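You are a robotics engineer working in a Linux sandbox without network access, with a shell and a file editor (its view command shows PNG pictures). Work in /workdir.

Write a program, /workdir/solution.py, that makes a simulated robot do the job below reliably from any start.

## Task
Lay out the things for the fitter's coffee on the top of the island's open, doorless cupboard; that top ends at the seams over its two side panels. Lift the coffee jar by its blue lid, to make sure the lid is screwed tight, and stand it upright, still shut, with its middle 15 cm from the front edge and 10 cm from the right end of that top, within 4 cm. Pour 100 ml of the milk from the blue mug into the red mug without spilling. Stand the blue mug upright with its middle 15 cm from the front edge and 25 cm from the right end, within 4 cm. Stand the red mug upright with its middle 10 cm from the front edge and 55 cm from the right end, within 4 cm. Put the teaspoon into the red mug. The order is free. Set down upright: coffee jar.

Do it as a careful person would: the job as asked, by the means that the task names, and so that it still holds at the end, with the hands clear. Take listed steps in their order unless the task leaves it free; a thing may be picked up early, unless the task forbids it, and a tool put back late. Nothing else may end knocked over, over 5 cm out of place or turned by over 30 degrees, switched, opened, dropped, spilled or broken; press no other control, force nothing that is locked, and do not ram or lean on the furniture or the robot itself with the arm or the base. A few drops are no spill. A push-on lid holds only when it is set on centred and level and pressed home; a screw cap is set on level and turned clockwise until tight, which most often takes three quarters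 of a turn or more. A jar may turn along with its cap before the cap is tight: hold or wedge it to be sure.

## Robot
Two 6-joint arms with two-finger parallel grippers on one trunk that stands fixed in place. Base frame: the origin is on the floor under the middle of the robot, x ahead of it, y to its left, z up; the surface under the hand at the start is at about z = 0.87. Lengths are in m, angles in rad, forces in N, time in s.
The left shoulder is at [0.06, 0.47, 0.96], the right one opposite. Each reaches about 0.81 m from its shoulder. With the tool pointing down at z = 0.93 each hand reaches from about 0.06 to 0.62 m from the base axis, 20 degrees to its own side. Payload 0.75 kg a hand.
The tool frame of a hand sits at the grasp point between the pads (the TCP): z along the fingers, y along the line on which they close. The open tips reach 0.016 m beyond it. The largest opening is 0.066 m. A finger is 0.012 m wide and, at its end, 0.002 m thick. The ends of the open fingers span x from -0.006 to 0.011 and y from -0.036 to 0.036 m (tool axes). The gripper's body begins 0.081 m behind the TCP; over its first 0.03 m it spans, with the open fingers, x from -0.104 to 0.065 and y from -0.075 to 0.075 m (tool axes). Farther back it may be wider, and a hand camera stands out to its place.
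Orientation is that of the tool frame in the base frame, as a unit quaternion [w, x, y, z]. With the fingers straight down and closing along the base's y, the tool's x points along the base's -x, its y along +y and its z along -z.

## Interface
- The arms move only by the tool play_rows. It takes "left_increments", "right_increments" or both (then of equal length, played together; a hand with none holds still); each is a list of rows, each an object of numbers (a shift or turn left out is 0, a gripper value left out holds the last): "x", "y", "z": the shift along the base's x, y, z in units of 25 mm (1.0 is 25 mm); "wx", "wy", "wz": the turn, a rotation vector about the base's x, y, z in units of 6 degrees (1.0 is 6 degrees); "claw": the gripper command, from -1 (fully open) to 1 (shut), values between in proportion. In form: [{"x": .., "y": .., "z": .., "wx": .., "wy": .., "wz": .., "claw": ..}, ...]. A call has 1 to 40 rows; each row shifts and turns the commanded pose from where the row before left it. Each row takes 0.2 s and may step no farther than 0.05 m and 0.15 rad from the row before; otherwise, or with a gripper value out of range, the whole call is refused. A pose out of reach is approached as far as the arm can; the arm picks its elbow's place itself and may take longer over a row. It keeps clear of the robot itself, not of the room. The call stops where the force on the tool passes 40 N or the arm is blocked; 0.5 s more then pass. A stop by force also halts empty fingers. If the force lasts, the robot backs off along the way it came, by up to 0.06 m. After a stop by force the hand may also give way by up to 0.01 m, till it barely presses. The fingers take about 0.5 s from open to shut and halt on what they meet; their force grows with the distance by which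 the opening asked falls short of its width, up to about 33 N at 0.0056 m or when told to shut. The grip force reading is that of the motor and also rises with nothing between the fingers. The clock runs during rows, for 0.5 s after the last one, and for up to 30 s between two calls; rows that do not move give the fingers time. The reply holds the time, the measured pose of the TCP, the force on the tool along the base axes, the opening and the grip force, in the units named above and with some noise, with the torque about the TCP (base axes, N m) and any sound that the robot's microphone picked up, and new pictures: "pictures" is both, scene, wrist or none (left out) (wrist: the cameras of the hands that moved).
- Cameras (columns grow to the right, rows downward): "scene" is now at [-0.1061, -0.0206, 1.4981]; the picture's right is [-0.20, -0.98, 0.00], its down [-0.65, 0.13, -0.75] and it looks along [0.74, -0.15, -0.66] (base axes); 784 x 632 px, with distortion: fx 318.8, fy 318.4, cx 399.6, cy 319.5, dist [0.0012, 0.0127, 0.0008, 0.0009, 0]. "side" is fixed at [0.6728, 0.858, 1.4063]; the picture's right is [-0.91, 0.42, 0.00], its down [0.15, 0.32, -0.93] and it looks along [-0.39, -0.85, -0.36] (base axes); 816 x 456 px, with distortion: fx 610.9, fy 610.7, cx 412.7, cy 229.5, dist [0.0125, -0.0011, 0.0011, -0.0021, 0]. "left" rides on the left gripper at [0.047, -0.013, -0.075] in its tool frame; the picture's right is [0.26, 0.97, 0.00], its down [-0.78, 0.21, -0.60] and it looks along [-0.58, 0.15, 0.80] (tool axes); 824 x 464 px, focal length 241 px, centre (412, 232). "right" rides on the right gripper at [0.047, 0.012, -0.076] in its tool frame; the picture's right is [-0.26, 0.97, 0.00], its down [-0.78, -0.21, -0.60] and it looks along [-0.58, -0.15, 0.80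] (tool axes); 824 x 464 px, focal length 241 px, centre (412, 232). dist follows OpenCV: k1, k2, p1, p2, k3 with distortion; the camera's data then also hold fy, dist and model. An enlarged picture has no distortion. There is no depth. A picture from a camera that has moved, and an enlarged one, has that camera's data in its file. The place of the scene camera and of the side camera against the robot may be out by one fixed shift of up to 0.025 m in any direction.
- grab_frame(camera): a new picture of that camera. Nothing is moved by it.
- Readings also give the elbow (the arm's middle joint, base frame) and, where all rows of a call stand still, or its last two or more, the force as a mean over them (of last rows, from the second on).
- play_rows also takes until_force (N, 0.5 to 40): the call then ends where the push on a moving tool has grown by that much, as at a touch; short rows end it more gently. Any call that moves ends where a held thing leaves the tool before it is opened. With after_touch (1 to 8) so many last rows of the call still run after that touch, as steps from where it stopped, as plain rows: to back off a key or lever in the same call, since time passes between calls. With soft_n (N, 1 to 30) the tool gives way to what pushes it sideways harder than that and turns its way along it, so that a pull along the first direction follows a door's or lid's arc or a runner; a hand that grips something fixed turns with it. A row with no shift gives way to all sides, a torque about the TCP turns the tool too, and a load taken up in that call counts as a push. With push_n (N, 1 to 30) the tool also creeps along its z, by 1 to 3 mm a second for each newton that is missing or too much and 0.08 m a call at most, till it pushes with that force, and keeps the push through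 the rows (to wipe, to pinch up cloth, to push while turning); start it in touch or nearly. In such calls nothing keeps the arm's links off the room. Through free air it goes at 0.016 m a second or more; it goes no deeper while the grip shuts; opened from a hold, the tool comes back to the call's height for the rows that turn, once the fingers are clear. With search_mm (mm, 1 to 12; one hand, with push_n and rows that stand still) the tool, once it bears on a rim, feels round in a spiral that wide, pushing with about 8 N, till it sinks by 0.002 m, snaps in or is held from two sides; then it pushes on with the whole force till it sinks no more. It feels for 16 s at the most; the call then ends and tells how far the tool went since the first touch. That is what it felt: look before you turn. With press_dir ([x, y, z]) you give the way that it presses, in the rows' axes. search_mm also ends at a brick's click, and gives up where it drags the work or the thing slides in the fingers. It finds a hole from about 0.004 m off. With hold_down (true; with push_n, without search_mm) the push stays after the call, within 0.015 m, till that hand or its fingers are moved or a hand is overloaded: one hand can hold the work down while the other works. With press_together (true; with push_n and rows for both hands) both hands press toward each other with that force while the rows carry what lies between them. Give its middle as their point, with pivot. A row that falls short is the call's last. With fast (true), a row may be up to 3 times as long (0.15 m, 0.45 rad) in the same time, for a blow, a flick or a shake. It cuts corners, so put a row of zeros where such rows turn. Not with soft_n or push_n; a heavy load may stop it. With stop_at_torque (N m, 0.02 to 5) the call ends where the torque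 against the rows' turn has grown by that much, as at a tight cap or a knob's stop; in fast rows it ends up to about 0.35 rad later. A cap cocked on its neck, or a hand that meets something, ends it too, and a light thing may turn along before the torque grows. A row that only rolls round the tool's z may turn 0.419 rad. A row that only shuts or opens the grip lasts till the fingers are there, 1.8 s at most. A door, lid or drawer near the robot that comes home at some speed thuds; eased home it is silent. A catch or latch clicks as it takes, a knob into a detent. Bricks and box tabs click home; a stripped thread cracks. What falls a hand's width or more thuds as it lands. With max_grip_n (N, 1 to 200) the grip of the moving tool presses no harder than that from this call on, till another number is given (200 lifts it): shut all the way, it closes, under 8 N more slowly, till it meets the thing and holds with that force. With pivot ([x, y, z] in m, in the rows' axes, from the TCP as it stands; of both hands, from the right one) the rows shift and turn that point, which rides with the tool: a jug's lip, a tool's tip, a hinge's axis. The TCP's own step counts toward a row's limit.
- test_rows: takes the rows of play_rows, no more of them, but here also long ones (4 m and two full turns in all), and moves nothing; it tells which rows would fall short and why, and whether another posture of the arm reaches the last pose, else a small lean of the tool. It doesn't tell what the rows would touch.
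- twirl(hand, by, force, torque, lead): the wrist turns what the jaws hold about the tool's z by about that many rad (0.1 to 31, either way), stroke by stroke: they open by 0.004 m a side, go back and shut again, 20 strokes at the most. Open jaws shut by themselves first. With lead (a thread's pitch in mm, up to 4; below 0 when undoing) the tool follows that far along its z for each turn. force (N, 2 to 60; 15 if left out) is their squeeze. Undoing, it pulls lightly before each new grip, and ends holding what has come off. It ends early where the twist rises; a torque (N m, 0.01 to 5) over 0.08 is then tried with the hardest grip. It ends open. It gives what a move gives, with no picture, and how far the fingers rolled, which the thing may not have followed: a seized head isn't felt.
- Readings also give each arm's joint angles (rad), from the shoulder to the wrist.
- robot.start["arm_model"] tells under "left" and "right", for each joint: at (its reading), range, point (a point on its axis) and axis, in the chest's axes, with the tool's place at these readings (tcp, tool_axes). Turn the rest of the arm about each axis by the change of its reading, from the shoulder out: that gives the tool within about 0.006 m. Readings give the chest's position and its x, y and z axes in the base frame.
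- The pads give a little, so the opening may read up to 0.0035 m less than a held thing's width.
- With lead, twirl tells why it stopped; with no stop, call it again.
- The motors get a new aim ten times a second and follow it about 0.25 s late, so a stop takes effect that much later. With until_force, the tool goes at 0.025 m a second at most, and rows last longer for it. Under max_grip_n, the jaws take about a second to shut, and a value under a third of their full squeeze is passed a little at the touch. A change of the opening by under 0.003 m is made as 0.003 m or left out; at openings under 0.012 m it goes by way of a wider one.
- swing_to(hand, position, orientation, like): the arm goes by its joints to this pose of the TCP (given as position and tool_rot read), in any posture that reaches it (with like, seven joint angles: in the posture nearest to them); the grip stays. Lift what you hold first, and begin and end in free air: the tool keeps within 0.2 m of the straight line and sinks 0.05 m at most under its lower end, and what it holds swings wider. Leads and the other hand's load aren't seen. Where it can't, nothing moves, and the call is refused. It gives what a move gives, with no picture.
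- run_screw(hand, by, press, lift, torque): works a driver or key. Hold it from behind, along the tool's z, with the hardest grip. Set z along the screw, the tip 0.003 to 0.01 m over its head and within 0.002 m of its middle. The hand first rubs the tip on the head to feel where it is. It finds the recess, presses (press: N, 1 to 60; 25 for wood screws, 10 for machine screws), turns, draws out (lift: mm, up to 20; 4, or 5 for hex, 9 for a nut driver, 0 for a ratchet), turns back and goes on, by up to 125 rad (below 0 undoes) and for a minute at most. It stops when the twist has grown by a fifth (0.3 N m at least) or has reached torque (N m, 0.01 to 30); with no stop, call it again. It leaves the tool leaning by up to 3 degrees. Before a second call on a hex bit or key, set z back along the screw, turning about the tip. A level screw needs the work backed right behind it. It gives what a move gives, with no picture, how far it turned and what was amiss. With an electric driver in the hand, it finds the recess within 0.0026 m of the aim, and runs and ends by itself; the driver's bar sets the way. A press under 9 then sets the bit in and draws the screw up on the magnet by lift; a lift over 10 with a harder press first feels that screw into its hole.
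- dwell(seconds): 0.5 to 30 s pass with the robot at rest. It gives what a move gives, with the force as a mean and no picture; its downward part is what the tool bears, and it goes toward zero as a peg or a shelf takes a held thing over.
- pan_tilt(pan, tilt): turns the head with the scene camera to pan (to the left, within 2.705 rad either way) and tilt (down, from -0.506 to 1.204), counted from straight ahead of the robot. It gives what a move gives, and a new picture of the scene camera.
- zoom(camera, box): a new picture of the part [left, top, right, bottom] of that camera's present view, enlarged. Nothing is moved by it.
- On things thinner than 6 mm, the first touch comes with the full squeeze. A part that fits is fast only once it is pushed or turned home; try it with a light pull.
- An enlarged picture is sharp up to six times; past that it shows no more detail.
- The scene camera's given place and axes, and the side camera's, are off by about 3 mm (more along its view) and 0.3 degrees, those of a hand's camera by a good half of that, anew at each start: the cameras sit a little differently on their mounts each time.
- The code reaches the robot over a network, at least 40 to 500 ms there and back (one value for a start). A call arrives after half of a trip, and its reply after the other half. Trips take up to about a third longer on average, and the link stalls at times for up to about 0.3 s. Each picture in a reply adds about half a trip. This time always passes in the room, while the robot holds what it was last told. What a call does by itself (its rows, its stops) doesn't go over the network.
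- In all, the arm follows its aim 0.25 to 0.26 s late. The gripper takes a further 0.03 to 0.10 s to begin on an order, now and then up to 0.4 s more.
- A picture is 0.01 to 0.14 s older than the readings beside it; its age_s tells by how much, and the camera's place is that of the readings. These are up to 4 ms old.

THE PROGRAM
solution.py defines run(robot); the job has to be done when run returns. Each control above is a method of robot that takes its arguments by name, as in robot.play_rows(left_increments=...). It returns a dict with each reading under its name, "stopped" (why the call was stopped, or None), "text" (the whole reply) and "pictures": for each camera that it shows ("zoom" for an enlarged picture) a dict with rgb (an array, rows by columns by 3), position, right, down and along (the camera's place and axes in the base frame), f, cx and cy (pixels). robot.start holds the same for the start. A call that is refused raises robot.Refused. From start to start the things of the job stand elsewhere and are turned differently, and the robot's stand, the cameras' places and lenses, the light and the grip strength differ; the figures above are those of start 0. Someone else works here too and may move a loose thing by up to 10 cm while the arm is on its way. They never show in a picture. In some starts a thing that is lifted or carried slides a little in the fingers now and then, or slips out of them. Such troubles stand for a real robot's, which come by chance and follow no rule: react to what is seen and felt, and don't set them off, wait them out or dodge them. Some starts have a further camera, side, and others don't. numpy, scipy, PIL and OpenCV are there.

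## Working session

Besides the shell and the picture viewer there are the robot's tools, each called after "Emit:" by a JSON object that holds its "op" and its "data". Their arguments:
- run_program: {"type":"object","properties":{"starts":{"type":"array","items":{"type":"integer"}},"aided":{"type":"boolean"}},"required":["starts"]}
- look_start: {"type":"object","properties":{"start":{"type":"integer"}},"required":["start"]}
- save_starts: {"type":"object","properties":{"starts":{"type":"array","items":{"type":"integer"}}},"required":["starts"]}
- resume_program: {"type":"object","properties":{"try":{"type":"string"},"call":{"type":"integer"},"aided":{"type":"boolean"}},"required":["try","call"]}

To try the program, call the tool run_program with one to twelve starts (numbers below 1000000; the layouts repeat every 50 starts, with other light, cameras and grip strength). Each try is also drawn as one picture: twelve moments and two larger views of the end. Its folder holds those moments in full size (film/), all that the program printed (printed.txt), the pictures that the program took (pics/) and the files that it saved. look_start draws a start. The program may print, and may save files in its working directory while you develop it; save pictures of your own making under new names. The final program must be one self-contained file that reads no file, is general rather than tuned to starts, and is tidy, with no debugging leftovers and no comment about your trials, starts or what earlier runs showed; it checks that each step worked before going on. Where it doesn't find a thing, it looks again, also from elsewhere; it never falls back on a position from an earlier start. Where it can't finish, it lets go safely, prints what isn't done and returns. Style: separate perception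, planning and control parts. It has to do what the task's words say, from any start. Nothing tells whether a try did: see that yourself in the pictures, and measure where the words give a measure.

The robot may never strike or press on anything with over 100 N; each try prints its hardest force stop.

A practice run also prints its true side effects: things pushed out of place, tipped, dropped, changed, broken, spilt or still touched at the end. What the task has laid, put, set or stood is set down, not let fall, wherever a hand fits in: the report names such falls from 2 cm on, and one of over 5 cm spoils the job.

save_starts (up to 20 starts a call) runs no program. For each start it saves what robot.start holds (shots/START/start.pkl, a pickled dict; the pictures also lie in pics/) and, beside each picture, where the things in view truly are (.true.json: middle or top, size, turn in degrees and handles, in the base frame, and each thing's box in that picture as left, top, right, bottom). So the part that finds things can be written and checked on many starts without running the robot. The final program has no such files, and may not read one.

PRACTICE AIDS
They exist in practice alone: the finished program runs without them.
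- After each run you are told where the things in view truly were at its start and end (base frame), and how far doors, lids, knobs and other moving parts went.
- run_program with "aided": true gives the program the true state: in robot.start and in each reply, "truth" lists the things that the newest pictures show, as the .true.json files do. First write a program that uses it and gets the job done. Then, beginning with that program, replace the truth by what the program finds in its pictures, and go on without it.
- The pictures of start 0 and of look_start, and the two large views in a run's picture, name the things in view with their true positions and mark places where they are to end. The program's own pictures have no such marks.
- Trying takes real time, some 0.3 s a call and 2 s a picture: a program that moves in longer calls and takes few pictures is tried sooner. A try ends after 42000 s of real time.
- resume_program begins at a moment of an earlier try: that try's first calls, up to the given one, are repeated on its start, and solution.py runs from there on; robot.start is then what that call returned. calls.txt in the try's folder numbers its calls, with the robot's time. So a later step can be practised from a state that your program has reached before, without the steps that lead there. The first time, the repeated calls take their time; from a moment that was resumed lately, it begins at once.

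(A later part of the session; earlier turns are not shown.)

```bash
cd /workdir; cat dev/src/a_head.py dev/src/d_arm.py
```

```text
"""Lay out the fitter's coffee: jar, two mugs, 100 ml of milk and a teaspoon.

The program looks at the top, plans the next open step, carries it out and looks again,
until a last look shows everything in its place.

Lengths are in m, angles in rad, volumes in ml. A pose is a 4 x 4 matrix in the base frame.
A thing's pose has its origin in the middle of its foot, z up its axis and x toward a mug's
handle or the spoon's bowl.
"""
import functools
import itertools
from dataclasses import dataclass, field, replace

import cv2
import numpy as np
from scipy import ndimage, optimize, spatial
from scipy.spatial.transform import Rotation

# ======================================================================================
# Geometry
# ======================================================================================

X, Y, Z = np.eye(3)
deg = np.radians


def unit(v):
    v = np.asarray(v, float)
    return v / np.linalg.norm(v, axis=-1, keepdims=True)


def norm(v):
    return np.linalg.norm(v, axis=-1)


def wrap(angle):
    return (angle + np.pi) % (2 * np.pi) - np.pi


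def xyz(x, y, z):
    return np.stack(np.broadcast_arrays(x, y, z), -1).astype(float)


def spin(vector):
    """Rotation matrices of rotation vectors."""
    vector = np.asarray(vector, float)
    return Rotation.from_rotvec(vector.reshape(-1, 3)).as_matrix().reshape(vector.shape + (3,))


def about(axis, angle):
    return spin(np.multiply.outer(angle, axis))


def pose(position=(0, 0, 0), axes=np.eye(3)):
    position, axes = np.asarray(position, float), np.asarray(axes, float)
    matrix = np.zeros(np.broadcast_shapes(position.shape[:-1], axes.shape[:-2]) + (4, 4))
    matrix[..., :3, :3], matrix[..., :3, 3], matrix[..., 3, 3] = axes, position, 1
    return matrix


def place(p):
    return p[..., :3, 3]


def axes_of(p):
    return p[..., :3, :3]


def heading(p):
    return np.arctan2(p[..., 1, 0], p[..., 0, 0])


def tilt_of(p):
    return np.arccos(np.clip(p[..., 2, 2], -1, 1))


def shifted(p, by):
    return pose(place(p) + by, axes_of(p))


def turned(p, rotation, centre):
    return pose(centre + (rotation @ (place(p) - centre)[..., None])[..., 0], rotation @ axes_of(p))


def carried(p, points):
    """Points given in the frame of p, in the frame that p is given in."""
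    return np.asarray(points, float) @ np.swapaxes(axes_of(p), -1, -2) + (
        place(p) if p.ndim == 2 else place(p)[..., None, :])


def turn_between(a, b):
    return Rotation.from_matrix(axes_of(b) @ np.swapaxes(axes_of(a), -1, -2)).as_rotvec()


def swing(a, b):
    """The shortest rotation that takes direction a to direction b."""
    normal = np.cross(a, b)
    return spin(normal / (norm(normal) + 1e-12) * np.arctan2(norm(normal), np.dot(a, b)))


def line(a, b, step=0.02, turn=0.1):
    """Evenly spaced poses from a (left out) to b."""
    shift, rotation = place(b) - place(a), turn_between(a, b)
    count = max(1, int(np.ceil(max(norm(shift) / step, norm(rotation) / turn))))
    share = np.arange(1, count + 1)[:, None] / count
    return pose(place(a) + share * shift, spin(share * rotation) @ axes_of(a))


def circle(radius, height, angles=np.linspace(0, 2 * np.pi, 96, endpoint=False)):
    return xyz(radius * np.cos(angles), radius * np.sin(angles), height)


def grid(xs, ys, z=0.0):
    return xyz(np.asarray(xs)[:, None], np.asarray(ys)[None, :], z)


# ======================================================================================
# The job and its things
# ======================================================================================

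TABLE = 0.87
TOP_DEPTH, TOP_WIDTH, PANEL = 0.28, 0.65, 0.018
JAR, BLUE, RED, SPOON = "coffee jar", "blue mug", "red mug", "teaspoon"
STANDING = "teaspoon in the red mug"  # its pose is that of the mug, with x toward the spoon's handle
MUGS = (BLUE, RED)
GOALS = {JAR: (0.15, 0.10), BLUE: (0.15, 0.25), RED: (0.10, 0.55)}  # from front edge, right end
MILK = 100.0

MUG_HEIGHT, MUG_RADIUS, MUG_WALL = 0.0955, 0.0398, 0.0038
MUG_FLOOR = 0.006
LID_FOOT, LID_TOP = 0.140, 0.166
HANDLE = np.array([[0.048, 0, 0.078], [0.057, 0, 0.078], [0.066, 0, 0.071], [0.071, 0, 0.058],
                   [0.067, 0, 0.043], [0.058, 0, 0.033], [0.048, 0, 0.028]])
# Along the spoon: distance from its middle, half width, height.
SPOON_LINES = np.array([[-0.070, 0.0020, 0.003], [-0.066, 0.0044, 0.003], [-0.045, 0.0044, 0.007],
                        [-0.015, 0.0031, 0.012], [0.005, 0.0021, 0.012], [0.021, 0.0021, 0.009],
                        [0.027, 0.0085, 0.008], [0.035, 0.0130, 0.008], [0.045, 0.0145, 0.008],
                        [0.055, 0.0128, 0.008], [0.064, 0.0085, 0.008], [0.070, 0.0025, 0.008]])
SPOON_PINCH = np.array([-0.047, 0, 0.0065])  # where the fingers take it for the mug
SPOON_ARCH = np.array([-0.02, 0, 0.011])     # and where to move it


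def rounded(radius, height, size, start, end):
    return [(radius + size * np.cos(a), height + size * np.sin(a))
            for a in deg(np.linspace(start, end, 4))]


@dataclass(frozen=True)
class Kind:
    """What is known of a thing before it is seen."""
    mass: float
    posts: list             # upright cylinders that contain it: x, radius, height
    colour: str = None      # of the round part by which it is found
    profile: list = None    # of that part: radius, height
    lip: tuple = None       # the ring where the colour ends at a mug's mouth


MUG_PROFILE = (rounded(0.0326, 0.0052, 0.0052, -90, 0)
               + rounded(MUG_RADIUS - 0.002, MUG_HEIGHT - 0.002, 0.002, 0, 90))
MUG_POSTS = [(0, 0.040, MUG_HEIGHT), (0.048, 0.012, 0.086), (0.066, 0.012, 0.084)]
KINDS = {
    JAR: Kind(0.45, [(0, 0.040, 0.135), (0, 0.033, LID_TOP)], "blue",
              [(0.0327, LID_FOOT)] + rounded(0.0297, LID_TOP - 0.0024, 0.0024, 0, 90)),
    BLUE: Kind(0.42, MUG_POSTS, "blue", MUG_PROFILE, (0.0382, 0.0951)),
    RED: Kind(0.32, MUG_POSTS, "red", MUG_PROFILE, (0.0362, 0.0945)),
    SPOON: Kind(0.03, [(x, 0.007, 0.012) for x in (-0.063, -0.042, -0.021, 0, 0.02)]
                + [(0.037, 0.015, 0.012), (0.055, 0.015, 0.012)]),
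    STANDING: Kind(0.03, [(0.032, 0.015, 0.125), (0.048, 0.015, 0.138)]),
}


def middle_of(name):
    """A thing's middle in its own frame; a mug's is drawn a little toward its handle."""
    return 0.0095 * X * (name in MUGS)


def bore(height):
    """A mug's inner radius at that height."""
    return MUG_RADIUS - MUG_WALL - 0.021 * (MUG_HEIGHT - height)


def mug_holds(level, tilt=0.0):
    """The milk in a tilted mug whose surface meets the low side of the wall at that height."""
    heights = np.linspace(MUG_FLOOR, level, 200)
    radius = bore(heights)
    dry = np.clip((bore(level) - (level - heights) / max(np.tan(tilt), 1e-6)) / radius, -1, 1)
    areas = radius ** 2 * (np.arccos(dry) - dry * np.sqrt(1 - dry ** 2))
    return 1e6 * areas.mean() * max(level - MUG_FLOOR, 0)


def brim_tilt(volume):
    """The tilt at which that much milk just reaches the lip."""
    tilts = deg(np.arange(90, 0, -1.0))
    return np.interp(volume, [mug_holds(MUG_HEIGHT, t) for t in tilts], tilts)


@dataclass
class World:
    """The top (origin at its front right corner, x to the back, y to the left) and the things."""
    top: np.ndarray
    things: dict = field(default_factory=dict)

    def goal(self, name):
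        return carried(self.top, GOALS[name] + (0,))

    def miss(self, name):
        return norm((carried(self.things[name], middle_of(name)) - self.goal(name))[:2])

    def on_top(self, points):
        return carried(np.linalg.inv(self.top), points)

    def without(self, *names):
        names += (STANDING,) * (RED in names)
        return World(self.top, {n: p for n, p in self.things.items() if n not in names})

    def after(self, name, p):
        return World(self.top, {**self.without(name).things, name: p})


class Trouble(Exception):
    """A step did not work out; it may be tried again after a new look."""


class Slip(Trouble):
    """The held thing slid in the fingers or out of them."""


class Halt(Trouble):
    """The robot ended a move early."""


# ======================================================================================
# Control
# ======================================================================================

SHIFT_UNIT, TURN_UNIT = 0.025, deg(6)
GRIP_WIDTHS = {JAR: (0.059, 0.0655), BLUE: (0.0015, 0.016), RED: (0.0015, 0.016), SPOON: (0.0015, 0.012)}
JOINT_STIFFNESS = np.array([43, 265, 227, 78, 37, 10.4])


class Arm:
    """Moves one arm, allowing for its soft joints and their friction, and works its camera."""

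    def __init__(self, robot, side):
        self.robot, self.side, self.limb = robot, side, Limb(side)
        self.hand, self.trail = Hand(self.limb), None  # the way that the load has been carried
        self.note(robot.start)
        self.command = self.q - np.mean(self.slack(self.q), 0)
        view = View(robot.start["pictures"][side])
        self.mount = find_mount(view, np.linalg.inv(self.read) @ view.camera)

    def note(self, reply):
        w, x, y, z = reply[self.side + "_tool_rot"]
        self.read = pose(reply[self.side + "_position"], Rotation.from_quat([x, y, z, w]).as_matrix())
        self.q = self.limb.inverse(self.read)[0]
        self.width, self.force = reply[self.side + "_grip_width"], reply[self.side + "_force"]

    @property
    def tool(self):
        return self.limb.as_true(self.read)

    @property
    def load(self):
        return self.hand.thing_at(self.tool)

    def grips(self):
        """Whether the fingers stand as wide as the thing that they should hold."""
        least, most = GRIP_WIDTHS[self.hand.name]
        return least < self.width < most

    def slack(self, q):
        """The least and the most by which each joint comes to rest beyond its command."""
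        tools = self.limb.forward(np.vstack([q, q + 1e-4 * np.eye(6)]))[1]
        weight = 9.8 * KINDS[self.hand.name].mass if self.hand.holding else 0
        sag = weight * (tools[0, 2, 3] - tools[1:, 2, 3]) / 1e-4 / JOINT_STIFFNESS
        reach = norm((place(tools[0]) - HAND * tools[0, :3, 2] - self.limb.shoulder)[:2])
        return (np.array([-3, -1, -3, -3, -3, -3]) * 1e-3 + np.minimum(1.6 * sag, 0.3 * sag),
                np.array([3, 80 * reach, 16, 3, 3, 3]) * 1e-3 + np.maximum(1.6 * sag, 0.3 * sag))

    def play(self, rows):
        for first in range(0, len(rows), 40):
            try:
                reply = self.robot.play_rows(**{self.side + "_increments": rows[first:first + 40]})
            except self.robot.Refused as refusal:
                reply = {**self.robot.dwell(seconds=0.5), "stopped": refusal}
            self.note(reply)
            if reply["stopped"]:
                self.command = self.q - np.mean(self.slack(self.q), 0)
                if self.hand.holding and not self.grips():
                    raise Slip(f"the {self.hand.name} slipped out of the fingers")
                raise Halt(f"the {self.side} arm stopped: {reply['stopped']}")

    def send(self, commands, opening=None):
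        """Play joint commands, the first of which is the present one."""
        corners, rows = self.limb.forward(np.array(commands))[1], []
        for start, end in zip(corners, corners[1:]):
            stages = np.concatenate([start[None], line(start, end, 0.048, 0.145)])
            steps = np.c_[np.diff(place(stages), axis=0) / SHIFT_UNIT, turn_between(stages[:-1], stages[1:]) / TURN_UNIT]
            rows += [dict(zip(("x", "y", "z", "wx", "wy", "wz"), map(float, step))) for step in steps]
        if opening is not None:
            rows[0]["claw"] = 1 - opening / 0.033
        self.command = commands[-1]
        self.play(rows)

    def follow(self, path, opening=None):
        """Each joint's command leads by its slack on the side toward which it moves."""
        low, high = self.slack(self.q)
        beyond = np.clip(self.q - self.command, low, high)
        commands, share, passed = [self.q - beyond], (beyond - low) / (high - low), self.q
        for q in self.limb.joints(self.limb.drawn_into_reach(path)):
            moves = abs(q - passed) > 0.001
            share, passed = np.where(moves, q < passed, share), np.where(moves, q, passed)
            low, high = self.slack(q)
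            commands.append(q - low - share * (high - low))
        self.send(commands, opening)

    def move(self, target, step=0.01, within=None, opening=None):
        """Go straight to a pose, and make up for what is missed till the tool is that near along its axes."""
        self.follow(line(self.tool, target, step, 0.08), opening)
        for _ in range(0 if within is None else 4):
            before = place(self.tool)
            if norm((before - place(target)) @ axes_of(target) / within) < 1:
                break
            self.follow(target[None])
            if norm(place(self.tool) - place(target)) > 0.007 and norm(place(self.tool) - before) < 0.002:
                raise Trouble(f"the {self.side} hand is held up")

    def retrace(self):
        """Take the load back the way it came."""
        apart = norm(place(self.trail) - place(self.tool)) + 0.1 * norm(turn_between(self.tool, self.trail))
        self.follow(self.trail[np.argmin(apart)::-1])

    def touch_down(self, expected):
        """Lower the tool till it stays behind its command, and ease the push; it should touch that far down."""
        start, height, way = self.limb.forward(self.command)[1], place(self.read)[2], 0.0
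        for stage in (max(expected, 0) + 0.001,) + (0.003,) * 12:
            stages = line(shifted(start, -way * Z), shifted(start, -(way + stage) * Z), 0.003)
            self.send([self.command, *self.limb.inverse(stages)[0]])
            way += stage
            gone = height - place(self.read)[2]
            if way - gone > (0.002 if self.force[2] > 25 else 0.005):
                break
        else:
            raise Trouble("nothing was felt under the hand")
        for push in (0.002, 0, -0.002, -0.004):
            self.send([self.command, self.limb.inverse(shifted(start, -(gone + push) * Z))[0]])
            if self.force[2] < 15:
                break

    def relax(self):
        """Take the push off the tool, so that it doesn't jump when the fingers move."""
        self.send([self.command, self.q - np.mean(self.slack(self.q), 0)])

    def set_fingers(self, opening):
        self.play([{"claw": 1 - opening / 0.033}, {}, {}])

    def look(self, points):
        """An enlarged picture from the hand's camera of these points."""
        whole = View(self.robot.start["pictures"][self.side])
        whole.camera = self.tool @ self.mount
        view = View(self.robot.zoom(camera=self.side, box=whole.box(points))["pictures"]["zoom"])
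        view.camera = whole.camera
        finger = FINGER + (self.width / 2 - 0.0331) * Y
        for side in (1, -1):
            view.hide(carried(self.tool, finger * (1, side, 1)), 0.001 * view.scale(place(self.tool)))
        return view

    def hide_in(self, view):
        """Mark what the arm and its load cover in a picture from the head."""
        elbow = self.limb.forward(self.q)[0] - self.limb.offset
        wrist = place(self.tool) - HAND * self.tool[:3, 2]
        for *centre, radius in np.vstack([replace(self.hand, holding=False).sweeps(self.tool[None]),
                                          balls(np.linspace(elbow, self.limb.shoulder, 6), 0.055),
                                          balls(np.linspace(elbow, (elbow + wrist) / 2, 4), 0.062)]):
            if (centre - place(view.camera)) @ view.camera[:3, 2] > 0.05:
                pixel = tuple(int(v) for v in view.project(centre))
                cv2.circle(view.hidden, pixel, int((radius + 0.008) * view.scale(centre)), 1, -1)
        if self.hand.holding:
            view.hide(around(self.hand.name, self.load, 0.01))

    def correct(self, seen, known):
        """What the hand found at the first pose truly is at the second."""
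        self.limb.learn(self.read, known @ np.linalg.inv(seen) @ self.tool)


class Head:
    """Works the scene camera."""

    def __init__(self, robot):
        self.robot, self.too_high, self.whole = robot, 0.0, None

    def aim(self, pan, tilt):
        self.whole = self.view_of(self.robot.pan_tilt(pan=pan, tilt=tilt)["pictures"]["scene"])

    def look(self, points):
        return self.view_of(self.robot.zoom(camera="scene", box=self.whole.box(points))["pictures"]["zoom"])

    def view_of(self, picture):
        view = View(picture)
        view.camera = shifted(view.camera, -self.too_high * Z)
        return view
```

```bash
cd /workdir; cat dev/src/e_job.py
```

```text
# ======================================================================================
# The job
# ======================================================================================

HEAD_POSES = [(-0.1, 0.88), (-0.35, 0.8), (0.15, 0.95)]
GOOD_FIT = {JAR: 0.55, BLUE: 0.42, RED: 0.38, SPOON: 0.28}
PLACE_TOLERANCE, MILK_TOLERANCE = 0.019, 8.0
TILT_ALLOWANCE = deg(3.0)  # milk stands a little higher than the lip before it runs


def headed(name, p):
    """A frame in the middle of a thing's upper face that leaves out the turn about its axis."""
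    return pose(carried(p, head_of(name)), swing(Z, p[:3, 2]))


def on_table(p):
    return pose(place(p) * (1, 1, 0) + TABLE * Z, about(Z, heading(p)))


class Job:
    def __init__(self, robot):
        self.head = Head(robot)
        self.arms = {side: Arm(robot, side) for side in ("left", "right")}
        self.limbs = [arm.limb for arm in self.arms.values()]
        self.world, self.handles, self.jar_lifted = None, {}, False
        self.spoon_ready, self.dipped, self.spoon_in_red = False, False, None  # the last in the red mug's frame
        self.all_milk, self.in_blue, self.in_red = None, None, 0.0
        self.pours, self.gauged = 0, False

    def note(self, name, p):
        self.world.things[name] = p
        if name == RED and self.spoon_in_red is not None:
            self.world.things[STANDING] = p @ self.spoon_in_red

    # ---- Looking from the head -------------------------------------------------------

    def overview(self):
        view = self.head.look(carried(self.world.top, np.vstack(
            [grid((-0.05, TOP_DEPTH + 0.02), (-0.04, TOP_WIDTH + 0.04), z).reshape(-1, 3) for z in (0, 0.12)])))
        for arm in self.arms.values():
            arm.hide_in(view)
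        return view

    def find_the_top(self):
        """Find the top, and the scene camera's true height from the things that stand on it."""
        feet = grid(np.arange(0.15, 0.68, 0.007), np.arange(-0.55, 0.42, 0.007), TABLE).reshape(-1, 3)
        for pan, tilt in HEAD_POSES:
            self.head.aim(pan, tilt)
            view = self.head.look(grid((0.17, 0.66), (-0.58, 0.42), TABLE))
            fits = {n: best_fit(view, KINDS[n], search_round(view, KINDS[n], feet), 0.002, 0.03) for n in GOALS}
            errors = [place(p)[2] - TABLE for n, (p, fit) in fits.items() if fit > GOOD_FIT[n]]
            error = np.median(errors) if errors else 0.0
            self.head.too_high += error
            view.camera = shifted(view.camera, -error * Z)
            top = find_top(view)
            if top is not None:
                self.world = World(top)
                return
        raise Trouble("the cupboard's top was not found")

    def spot(self, view, name, exact=True):
        """Where this picture shows the thing standing or lying on the top, or None."""
        world, old = self.world, self.world.things.get(name)
        if name == SPOON:
            p, fit = find_spoon(view, world, old, 0.008) if old is not None else (None, 0)
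            if fit < GOOD_FIT[SPOON] + 0.05:
                p, fit = find_spoon(view, world)
                hidden = [view.shows(view.project(carried(q, SPOON_LINES * (1, 0, 1)))).mean() < 0.9
                          for q in (p, p if old is None else old)]
                fit = 0 if hidden[0] else fit - 0.15 * hidden[1]
        else:
            feet = carried(world.top, grid(np.arange(0, TOP_DEPTH + 0.02, 0.006),
                                           np.arange(-0.05, TOP_WIDTH + 0.06, 0.006)).reshape(-1, 3))
            p, fit = best_fit(view, KINDS[name], search_round(view, KINDS[name], feet),
                              *((0.002, 0.001) if exact else (0.05, 0.02)))
        others = world.without(name, SPOON, STANDING).things.values()
        if fit < GOOD_FIT[name] or any(norm(place(p) - place(other)) < 0.04 for other in others):
            return None
        p = on_table(p)
        if name in MUGS:
            votes = handle_votes(view, name, p)
            if old is not None and norm(place(old) - place(p)) < 0.02:
                votes += 2 * np.cos(deg(np.arange(0, 360, 5.0)) - heading(old))
            self.handles[name], p = votes, with_handle(p, votes)
        return p

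    def loose_things(self):
        taken = [arm.hand.name for arm in self.arms.values() if arm.hand.holding]
        taken += [SPOON] * (self.spoon_in_red is not None)
        return [name for name in (JAR, BLUE, RED, SPOON) if name not in taken]

    def views(self):
        """The usual view; then, for what that doesn't show, with the head turned and from the hands."""
        yield self.overview(), True
        for pan, tilt in HEAD_POSES[1:] + HEAD_POSES[:1]:
            self.head.aim(pan, tilt)
            yield self.overview(), True
        for arm, across in ((self.arms["left"], 0.50), (self.arms["right"], 0.18)):
            middle = carried(self.world.top, (TOP_DEPTH / 2, across, 0))
            self.travel(arm, arm.limb.overlooking(middle, 0, 0.27))
            view = arm.look(middle + grid((-0.15, 0.15), (-0.22, 0.22)))
            self.rest(arm)
            yield view, False

    def survey(self):
        """With the arms at rest, find everything anew."""
        missing = self.loose_things()
        try:
            for view, exact in self.views():
                for name in list(missing):
                    p = self.spot(view, name, exact)
                    if p is not None:
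                        self.note(name, p)
                        missing.remove(name)
                if not missing:
                    break
        except Halt as halt:
            print(f"While looking round: {halt}.")
            self.make_safe()
        self.world = self.world.without(*missing)

    def glance(self):
        """While an arm is at work, note what can be seen, and tell whether anything has been moved."""
        view, moved = self.overview(), False
        for name in self.loose_things():
            p, old = self.spot(view, name), self.world.things.get(name)
            if p is None or old is None or lookalike_at(view, name, p, self.world):
                continue
            if 0.012 < norm(place(p) - place(old)) < 0.13:
                self.note(name, p)
                moved = True
        return moved

    def locate_load(self, arm, view=None):
        """See where the held thing truly is, and so the hand; tell whether it could be seen."""
        name, expected = arm.hand.name, arm.load
        if name == SPOON:
            return False
        view = view or self.head.look(around(name, expected, 0.04))
        seen, fit = fit_round(view, KINDS[name], expected, 0.06, 0.01)
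        if fit < GOOD_FIT[name] + 0.05 or norm(place(seen) - place(expected)) > 0.03:
            return False
        arm.correct(expected, seen)
        return True

    # ---- Looking from the hand -------------------------------------------------------

    def sight(self, arm, name, within, in_view=1.0):
        """Find a thing, of which that share is in view, with the hand's camera; it tells where the hand truly is."""
        known, kind = self.world.things[name], KINDS[name]
        view = arm.look(around(name, known, within + 0.005))
        if name == SPOON:
            seen, fit = find_spoon(view, self.world, known, within)
        else:
            seen, fit = best_fit(view, kind, search_near(view, kind, known, within), 0.03 if arm.hand.holding else 0.06, 0.02)
        if fit < in_view * GOOD_FIT[name] + 0.1 * (name == SPOON) or tilt_of(seen) > deg(12):
            raise Trouble(f"the {name} is not where it was seen")
        shift = carried(seen, head_of(name)) - carried(known, head_of(name))
        telling = name != SPOON and not arm.hand.holding  # of the errors that the arm usually has
        if abs(shift[2]) > 0.022 or norm(shift) > (0.02 if telling and arm.limb.sighted else within + 0.01):
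            arm.limb.sighted = False
            raise Trouble(f"the {name} may have been moved")
        if name == SPOON:
            self.note(name, pose(place(known), axes_of(seen)))
            if seen[:3, 0] @ known[:3, 0] < 0:
                raise Trouble("the spoon lies the other way round")
        elif name in MUGS and telling:
            self.note(name, with_handle(known, self.handles[name] + handle_votes(view, name, seen)))
        arm.correct(headed(name, seen), headed(name, known))
        if telling:
            arm.limb.sighted, arm.limb.usual_error = True, (arm.limb.offset, arm.limb.slant)
            for limb in self.limbs:
                if not limb.sighted:
                    limb.offset, limb.usual_error = arm.limb.offset, (arm.limb.offset, limb.slant)
        return view, seen

    def check_hold(self, arm):
        """Make sure that the thing is still in the fingers, and see how it sits there now."""
        name = arm.hand.name
        if not arm.grips():
            raise Slip(f"the {name} is not in the fingers")
        if name != SPOON:
            seen, fit = fit_held(arm.look(around(name, arm.load, 0.02)), KINDS[name], arm.load)
            if fit < 0.8 * GOOD_FIT[name]:
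                raise Slip(f"the {name} doesn't sit in the fingers as it should")
            arm.hand = replace(arm.hand, grip=np.linalg.inv(seen) @ arm.tool)

    def look_into(self, name):
        """Close views into a standing mug, from the head and from the nearer hand, each with the mug's pose."""
        known = self.world.things[name]
        view = self.head.look(around(name, known, 0.02))
        from_head = view, fit_round(view, KINDS[name], known, 0.003, 0.003)[0]
        arm = min(self.arms.values(), key=lambda a: a.limb.distance(place(known)))
        self.travel(arm, arm.limb.overlooking(place(known), 0.07, 0.21))
        from_hand = self.sight(arm, name, 0.035)
        self.rest(arm)
        return from_head, from_hand

    # ---- Handling --------------------------------------------------------------------

    def travel(self, arm, target, opening=None):
        path = self.world and plan_travel(arm.hand, arm.tool, target, self.world, TIGHT)
        if path is None:
            path = travel_path(arm.limb, arm.tool, target, 0.1 * (place(arm.tool)[2] < TABLE + 0.22), 0)
        arm.follow(path[1:], opening)

    def rest(self, arm):
        arm.hand = Hand(arm.limb)
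        if norm(place(arm.read) - place(arm.limb.rest)) > 0.02:
            self.travel(arm, arm.limb.as_true(arm.limb.rest), 0.066)
        arm.limb.assume_usual_error()

    def reach_for(self, arm, plan):
        """Hover over the thing and make sure that the plan still holds."""
        name = plan.hand.name
        arm.follow(plan.approach[1:])
        if self.glance():
            raise Trouble("something was moved")
        self.sight(arm, name, 0.035)
        tool = self.world.things[name] @ plan.hand.grip
        if not np.isfinite(stop_cost(plan.hand, tool[None], self.world, TIGHT)[0]):
            raise Trouble(f"the {name} has to be taken in another way")

    def straddle_lid(self, arm, tool):
        """The lid is nearly as wide as the jaws open: they go down beside it and advance by sight."""
        back = unit(tool[:3, 0] * (1, 1, 0))
        arm.move(shifted(backed_off(JAR, tool), 0.024 * back), within=0.002)
        self.sight(arm, JAR, 0.012)
        for short in (0.024, 0.015, 0.008, 0):
            arm.move(shifted(tool, short * back), 0.005, within=(0.003, 0.0008, 0.004))
            self.sight(arm, JAR, 0.012)
        if norm(place(arm.tool) - place(tool)) > 0.008:
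            raise Trouble("the lid is not between the fingers")

    def lower_fingers(self, arm, name, grip):
        """Bring the fingers down over a mug's wall, or to the top on both sides of the spoon."""
        arm.move(backed_off(name, self.world.things[name] @ grip), within=0.002, opening=OPENING[name])
        self.sight(arm, name, 0.012)
        tool = self.world.things[name] @ grip
        if name == SPOON:
            arm.move(shifted(tool, 0.024 * Z), 0.006, within=0.002)
            arm.move(shifted(tool, 0.012 * Z), 0.004)
            arm.touch_down(carried(arm.tool, FINGERTIP)[2] - TABLE - 0.001)
            clearance = carried(grip, FINGERTIP)[2]
            if clearance > 0.002:
                arm.move(shifted(arm.tool, clearance * Z), within=0.0013)
        else:
            arm.move(tool, 0.007, within=0.002)

    def grasp(self, arm, hand):
        name = hand.name
        arm.hand = replace(hand, holding=False)
        if name == JAR:
            self.straddle_lid(arm, self.world.things[name] @ hand.grip)
        else:
            self.lower_fingers(arm, name, hand.grip)
        arm.set_fingers(0)
        if not arm.grips() or name == SPOON and arm.width < 0.0045:
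            raise Trouble(f"the fingers missed the {name} or have it askew")
        arm.hand, arm.trail, self.world = hand, shifted(arm.tool, LIFT * Z)[None], self.world.without(name)
        arm.move(shifted(arm.tool, LIFT * Z), 0.005)
        arm.limb.assume_usual_error()
        self.check_hold(arm)

    def carry(self, arm, errand_in):
        """Take the held thing to where the errand is done, and give the plan that was followed."""
        for _ in range(4):
            plan = plan_errand([(0, arm.hand, arm.tool)], errand_in(self.world), self.world, TIGHT)
            if plan is None:
                break
            arm.trail = np.concatenate([arm.trail, plan.carry])
            try:
                arm.follow(plan.carry[1:])
            except Halt as halt:  # a stretched arm's friction can read as a push
                print(f"While carrying the {arm.hand.name}: {halt}.")
                arm.move(shifted(arm.tool, max(TABLE + LIFT - place(arm.load)[2], 0) * Z), 0.005)
                plan = None
            self.check_hold(arm)
            if not self.glance() and plan:
                return plan
        raise Trouble(f"there is no clear way for the {arm.hand.name}")

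    def set_down(self, arm, end, hold_known=True):
        """Lower the held thing; the last of the way is felt out, and all of it if the hold is in doubt."""
        self.locate_load(arm)
        end = pose(place(end), about(Z, heading(arm.load)))
        try:
            arm.move(shifted(end, (0.009 if hold_known else LIFT) * Z) @ arm.hand.grip, 0.006)
            arm.touch_down((place(arm.load)[2] - TABLE) * hold_known)
        except Halt as halt:
            print(f"While setting down the {arm.hand.name}: {halt}.")
            arm.touch_down(0)
        self.note(arm.hand.name, end)
        self.let_go(arm)

    def let_go(self, arm):
        name = arm.hand.name
        arm.hand = replace(arm.hand, holding=False)
        arm.relax()
        arm.set_fingers(OPENING[name])
        arm.move(backed_off(name, arm.tool, 0.008), 0.007)
        self.rest(arm)

    def lift_jar(self, arm):
        """Raise the jar well clear of the top, hanging by its lid."""
        low = arm.tool
        arm.move(shifted(low, 0.05 * Z))
        self.check_hold(arm)
        self.jar_lifted = True
        arm.move(low)

    # ---- Milk and spoon --------------------------------------------------------------

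    def milk_in(self, name):
        """The milk in a standing mug, or None where its line isn't plain."""
        from_head, from_hand = self.look_into(name)
        found = (milk_level_from_afar(*from_head), milk_level_from_above(*from_hand))
        levels = [level for level, plainness in found if plainness > 0.35]
        if not levels:
            return None
        return mug_holds(np.mean(levels) if np.ptp(levels) < 0.003 else levels[-1])

    def gauge(self):
        """Measure the milk. What was poured shows in the tilt reached and in the levels of both mugs."""
        blue = self.milk_in(BLUE)
        if not self.pours:
            self.all_milk, self.in_blue = blue, blue or 1.7 * MILK
        else:
            gone = self.all_milk and blue and self.all_milk - blue
            estimates = [amount for amount in (self.milk_in(RED), gone) if amount is not None]
            self.in_red = np.median(estimates + [self.in_red] * bool(self.all_milk or not estimates))
            self.all_milk = self.all_milk or self.in_blue + self.in_red
            self.in_blue = self.all_milk - self.in_red
        self.gauged = True

    def line_up(self, arm, errand, direction):
        """Bring the blue mug's lip over the red one, with both in one picture."""
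        for _ in range(4):
            known = self.world.things[RED]
            view = self.head.look(np.vstack([around(RED, known, 0.03), around(BLUE, arm.load, 0.03)]))
            if not self.locate_load(arm, view):
                raise Trouble("the blue mug can't be seen over the red one")
            view.hide(carried(arm.load, skin(KINDS[BLUE])))
            red, fit = fit_round(view, KINDS[RED], known, 0.003, 0.002)
            if fit < 0.7 * GOOD_FIT[RED] or norm(place(red) - place(known)) > 0.012:
                raise Trouble("the red mug is not where it was seen")
            self.note(RED, pose(place(red), axes_of(known)))
            target = pour_poses(arm.hand, self.world.things[RED], direction, errand.ready_tilt)
            if norm(place(target) - place(arm.tool)) < 0.004 and norm(turn_between(arm.tool, target)) < deg(2):
                return
            arm.move(target, 0.006, within=0.002)
        raise Trouble("the blue mug didn't come to rest over the red one")

    def pour(self, arm, errand, direction):
        """Tip the mug till it can hold only what is to stay in it."""
        self.line_up(arm, errand, direction)
        amount = min(MILK - self.in_red, self.in_blue - 3)
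        last = min(brim_tilt(self.in_blue - amount) + TILT_ALLOWANCE + deg(self.pours), deg(90))
        count = int((last - errand.ready_tilt) / deg(2)) + 1
        down = np.r_[np.linspace(errand.ready_tilt, last, count + 1)[1:], [last] * 8]
        up = np.r_[np.arange(last - deg(5), deg(35), -deg(5)), [deg(35)] * 4]
        self.in_blue, self.in_red = self.in_blue - amount, self.in_red + amount
        self.pours, self.gauged = self.pours + 1, False
        try:
            arm.follow(pour_poses(arm.hand, self.world.things[RED], direction, down))
        finally:
            arm.follow(pour_poses(arm.hand, self.world.things[RED], direction, up[up < tilt_of(arm.load)]))

    def after_pouring(self, world):
        """The blue mug goes where the right arm can take it."""
        return put_anywhere(BLUE, world, place(world.things[RED]), self.arms["right"].limb)

    def check_spoon(self, arm, target):
        """Move to the target, and see from the pictures before and after how the spoon hangs in the fingers."""
        def look():
            return arm.look(carried(swung_spoons(arm.load), grid((0.02, 0.08), (-0.02, 0.02), 0.008).reshape(-1, 3)))

        before = look()
        arm.move(target, within=0.002)
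        seen, fit = find_held_spoon(before, look(), swung_spoons(arm.load))
        if fit < 0.2:
            raise Trouble("the spoon's bowl can't be seen under the fingers")
        swung = norm(turn_between(arm.load, seen))
        arm.hand = replace(arm.hand, grip=np.linalg.inv(seen) @ arm.tool)
        if swung > deg(12):
            raise Slip("the spoon has swung in the fingers and has to be taken anew")

    def sight_past_spoon(self, arm, end):
        """Find the red mug through the gap between the fingers, if need be from farther to either side."""
        for aside in (0.024, 0.004, 0.044):
            arm.move(Dip.looking_pose(arm.hand, end, self.world, aside))
            try:
                self.sight(arm, RED, 0.035, 0.4)
                break
            except Trouble as trouble:
                print(f"While looking past the spoon: {trouble}.")
        arm.move(Dip.looking_pose(arm.hand, end, self.world), within=0.002)
        self.sight(arm, RED, 0.012, 0.55)

    def dip(self, arm, end):
        self.sight_past_spoon(arm, end)
        self.check_spoon(arm, Dip.finish(arm.hand, end, self.world)[0])
        path = Dip.finish(arm.hand, (end[0], tilt_of(arm.load)), self.world)
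        arm.move(path[0], within=0.002)
        arm.follow(path[1:])
        self.check_hold(arm)
        self.dipped = True
        self.let_go(arm)
        if not self.sees_spoon_in_red():
            raise Trouble("the spoon can't be seen in the red mug")

    def sees_spoon_in_red(self):
        votes = np.max([standing_spoon_votes(*look) for look in self.look_into(RED)], 0)
        if votes.max() > 0.6:
            red = self.world.things[RED]
            self.spoon_in_red = np.linalg.inv(red) @ with_handle(red, votes)
            self.world = self.world.without(SPOON)
            self.note(RED, red)
        return self.spoon_in_red is not None

    # ---- The order of work -----------------------------------------------------------

    def attempt(self, name, errand_in, fixed=()):
        """Do an errand with a thing, or a move that clears the way for it."""
        if any(needed not in self.world.things for needed in (name, *fixed)):
            raise Trouble("a thing can't be found")
        plan = plan_step(self.limbs, name, errand_in, self.world, fixed)
        if plan is None:
            raise Trouble(f"no way was found to handle the {name}")
        self.try_out(plan)

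    def try_out(self, plan):
        """Carry out a plan; a grip that gives trouble is less favoured from then on."""
        try:
            self.carry_out(plan)
        except Trouble as trouble:
            if not isinstance(trouble, Slip):
                plan.hand.limb.failures.append((plan.hand.name, plan.hand.grip))
            raise

    def carry_out(self, plan):
        arm, name, errand = self.arms[plan.hand.limb.side], plan.hand.name, plan.errand

        def require_firm_hold(slide):
            if place(arm.hand.grip)[2] > place(plan.hand.grip)[2] + slide:
                raise Slip(f"the {name} has slid in the fingers and has to be taken anew")

        self.reach_for(arm, plan)
        self.grasp(arm, plan.hand)
        if isinstance(errand, Pour):
            require_firm_hold(0.008)
            direction = self.carry(arm, lambda world: errand).end
            require_firm_hold(0.020)
            self.pour(arm, errand, direction)
            self.set_down(arm, self.carry(arm, self.after_pouring).end)
        elif isinstance(errand, Dip):
            self.dip(arm, self.carry(arm, lambda world: errand).end)
        else:
            end = self.carry(arm, lambda world: errand).end
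            if name == JAR and not self.jar_lifted and norm(place(end) - self.world.goal(JAR)) < PLACE_TOLERANCE:
                require_firm_hold(0.007)
                self.lift_jar(arm)
            self.set_down(arm, end)

    def recover(self, arm):
        """After trouble: set down what is still held, and bring the arm to rest."""
        name = arm.hand.name
        if arm.hand.holding and arm.grips():
            self.glance()
            here = put_among(name, on_table(arm.load)[None], np.zeros(1), self.world)
            plan = None
            for errand in (here, put_for(arm.limb, name, self.world, place(arm.load))):
                plan = plan or plan_errand([(0, arm.hand, arm.tool)], errand, self.world, TIGHT)
            if plan:
                arm.follow(plan.carry[1:])
            else:
                arm.retrace()
            self.set_down(arm, plan.end if plan else on_table(arm.load), hold_known=False)
        elif name:
            self.let_go(arm)
        else:
            self.rest(arm)

    def make_safe(self):
        """Free both arms, and tell whether that worked."""
        for arm in self.arms.values():
            for _ in range(3):
                try:
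                    self.recover(arm)
                    break
                except Trouble as trouble:
                    print(f"While freeing the {arm.side} arm: {trouble}.")
        return not any(arm.hand.name for arm in self.arms.values())

    def stands(self, name):
        return name in self.world.things and self.world.miss(name) < PLACE_TOLERANCE

    def stand(self, name):
        self.attempt(name, functools.partial(put_at_goal, name))

    def at_red_mug(self, work_on):
        """Work that waits till the red mug, if it was moved, is back in its place."""
        return lambda: work_on() if self.stands(RED) else self.stand(RED)

    def lay_spoon_ready(self):
        plan = len(self.world.things) == len(self.loose_things()) == 4 and plan_spoon_ready(self.limbs, self.world)
        if plan:
            self.try_out(plan)
        self.spoon_ready = True

    def pour_milk(self):
        if BLUE not in self.world.things or self.spoon_in_red is not None:
            raise Trouble("the mugs are not ready")
        if not self.gauged:
            self.gauge()
            return
        try:
            self.attempt(BLUE, lambda world: Pour(max(brim_tilt(self.in_blue) - deg(14), deg(30))), (RED,))
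        except Slip:
            self.gauged = False
            raise

    def put_spoon_in(self):
        may_be_in = self.dipped or SPOON not in self.world.things
        if not (may_be_in and self.sees_spoon_in_red()):
            self.attempt(SPOON, lambda world: Dip(), (RED,))

    def steps(self):
        """Each step's words, whether it is done, and how to work on it."""
        return [("lifting the jar and standing it in its place",
                 lambda: self.jar_lifted and self.stands(JAR), lambda: self.stand(JAR)),
                ("standing the red mug in its place", lambda: self.stands(RED), lambda: self.stand(RED)),
                ("laying the spoon ready", lambda: self.spoon_ready or self.pours, self.lay_spoon_ready),
                ("pouring the milk", lambda: self.gauged and self.in_red > MILK - MILK_TOLERANCE,
                 self.at_red_mug(self.pour_milk)),
                ("standing the blue mug in its place", lambda: self.stands(BLUE), lambda: self.stand(BLUE)),
                ("putting the spoon into the red mug", lambda: self.spoon_in_red is not None,
                 self.at_red_mug(self.put_spoon_in))]

    def work(self):
        self.make_safe()
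        self.find_the_top()
        self.survey()
        for patience, (words, done, work_on) in itertools.product((5, 3, 2), self.steps()):
            troubles = 0
            for _ in range(20):
                if done() or troubles >= patience:
                    break
                try:
                    work_on()
                except Trouble as trouble:
                    print(f"While {words}: {trouble}.")
                    troubles += 0.5 if isinstance(trouble, Slip) else 1
                    if not self.make_safe():
                        raise Trouble("an arm can't be freed") from trouble
                self.survey()


def run(robot):
    job = Job(robot)
    try:
        job.work()
    except Trouble as trouble:
        print(f"Giving up: {trouble}.")
        job.make_safe()
    undone = [words for words, done, _ in job.steps() if job.world is None or not done()]
    print("Not done: " + "; ".join(undone) + "." if undone else "The coffee things are laid out.")
```

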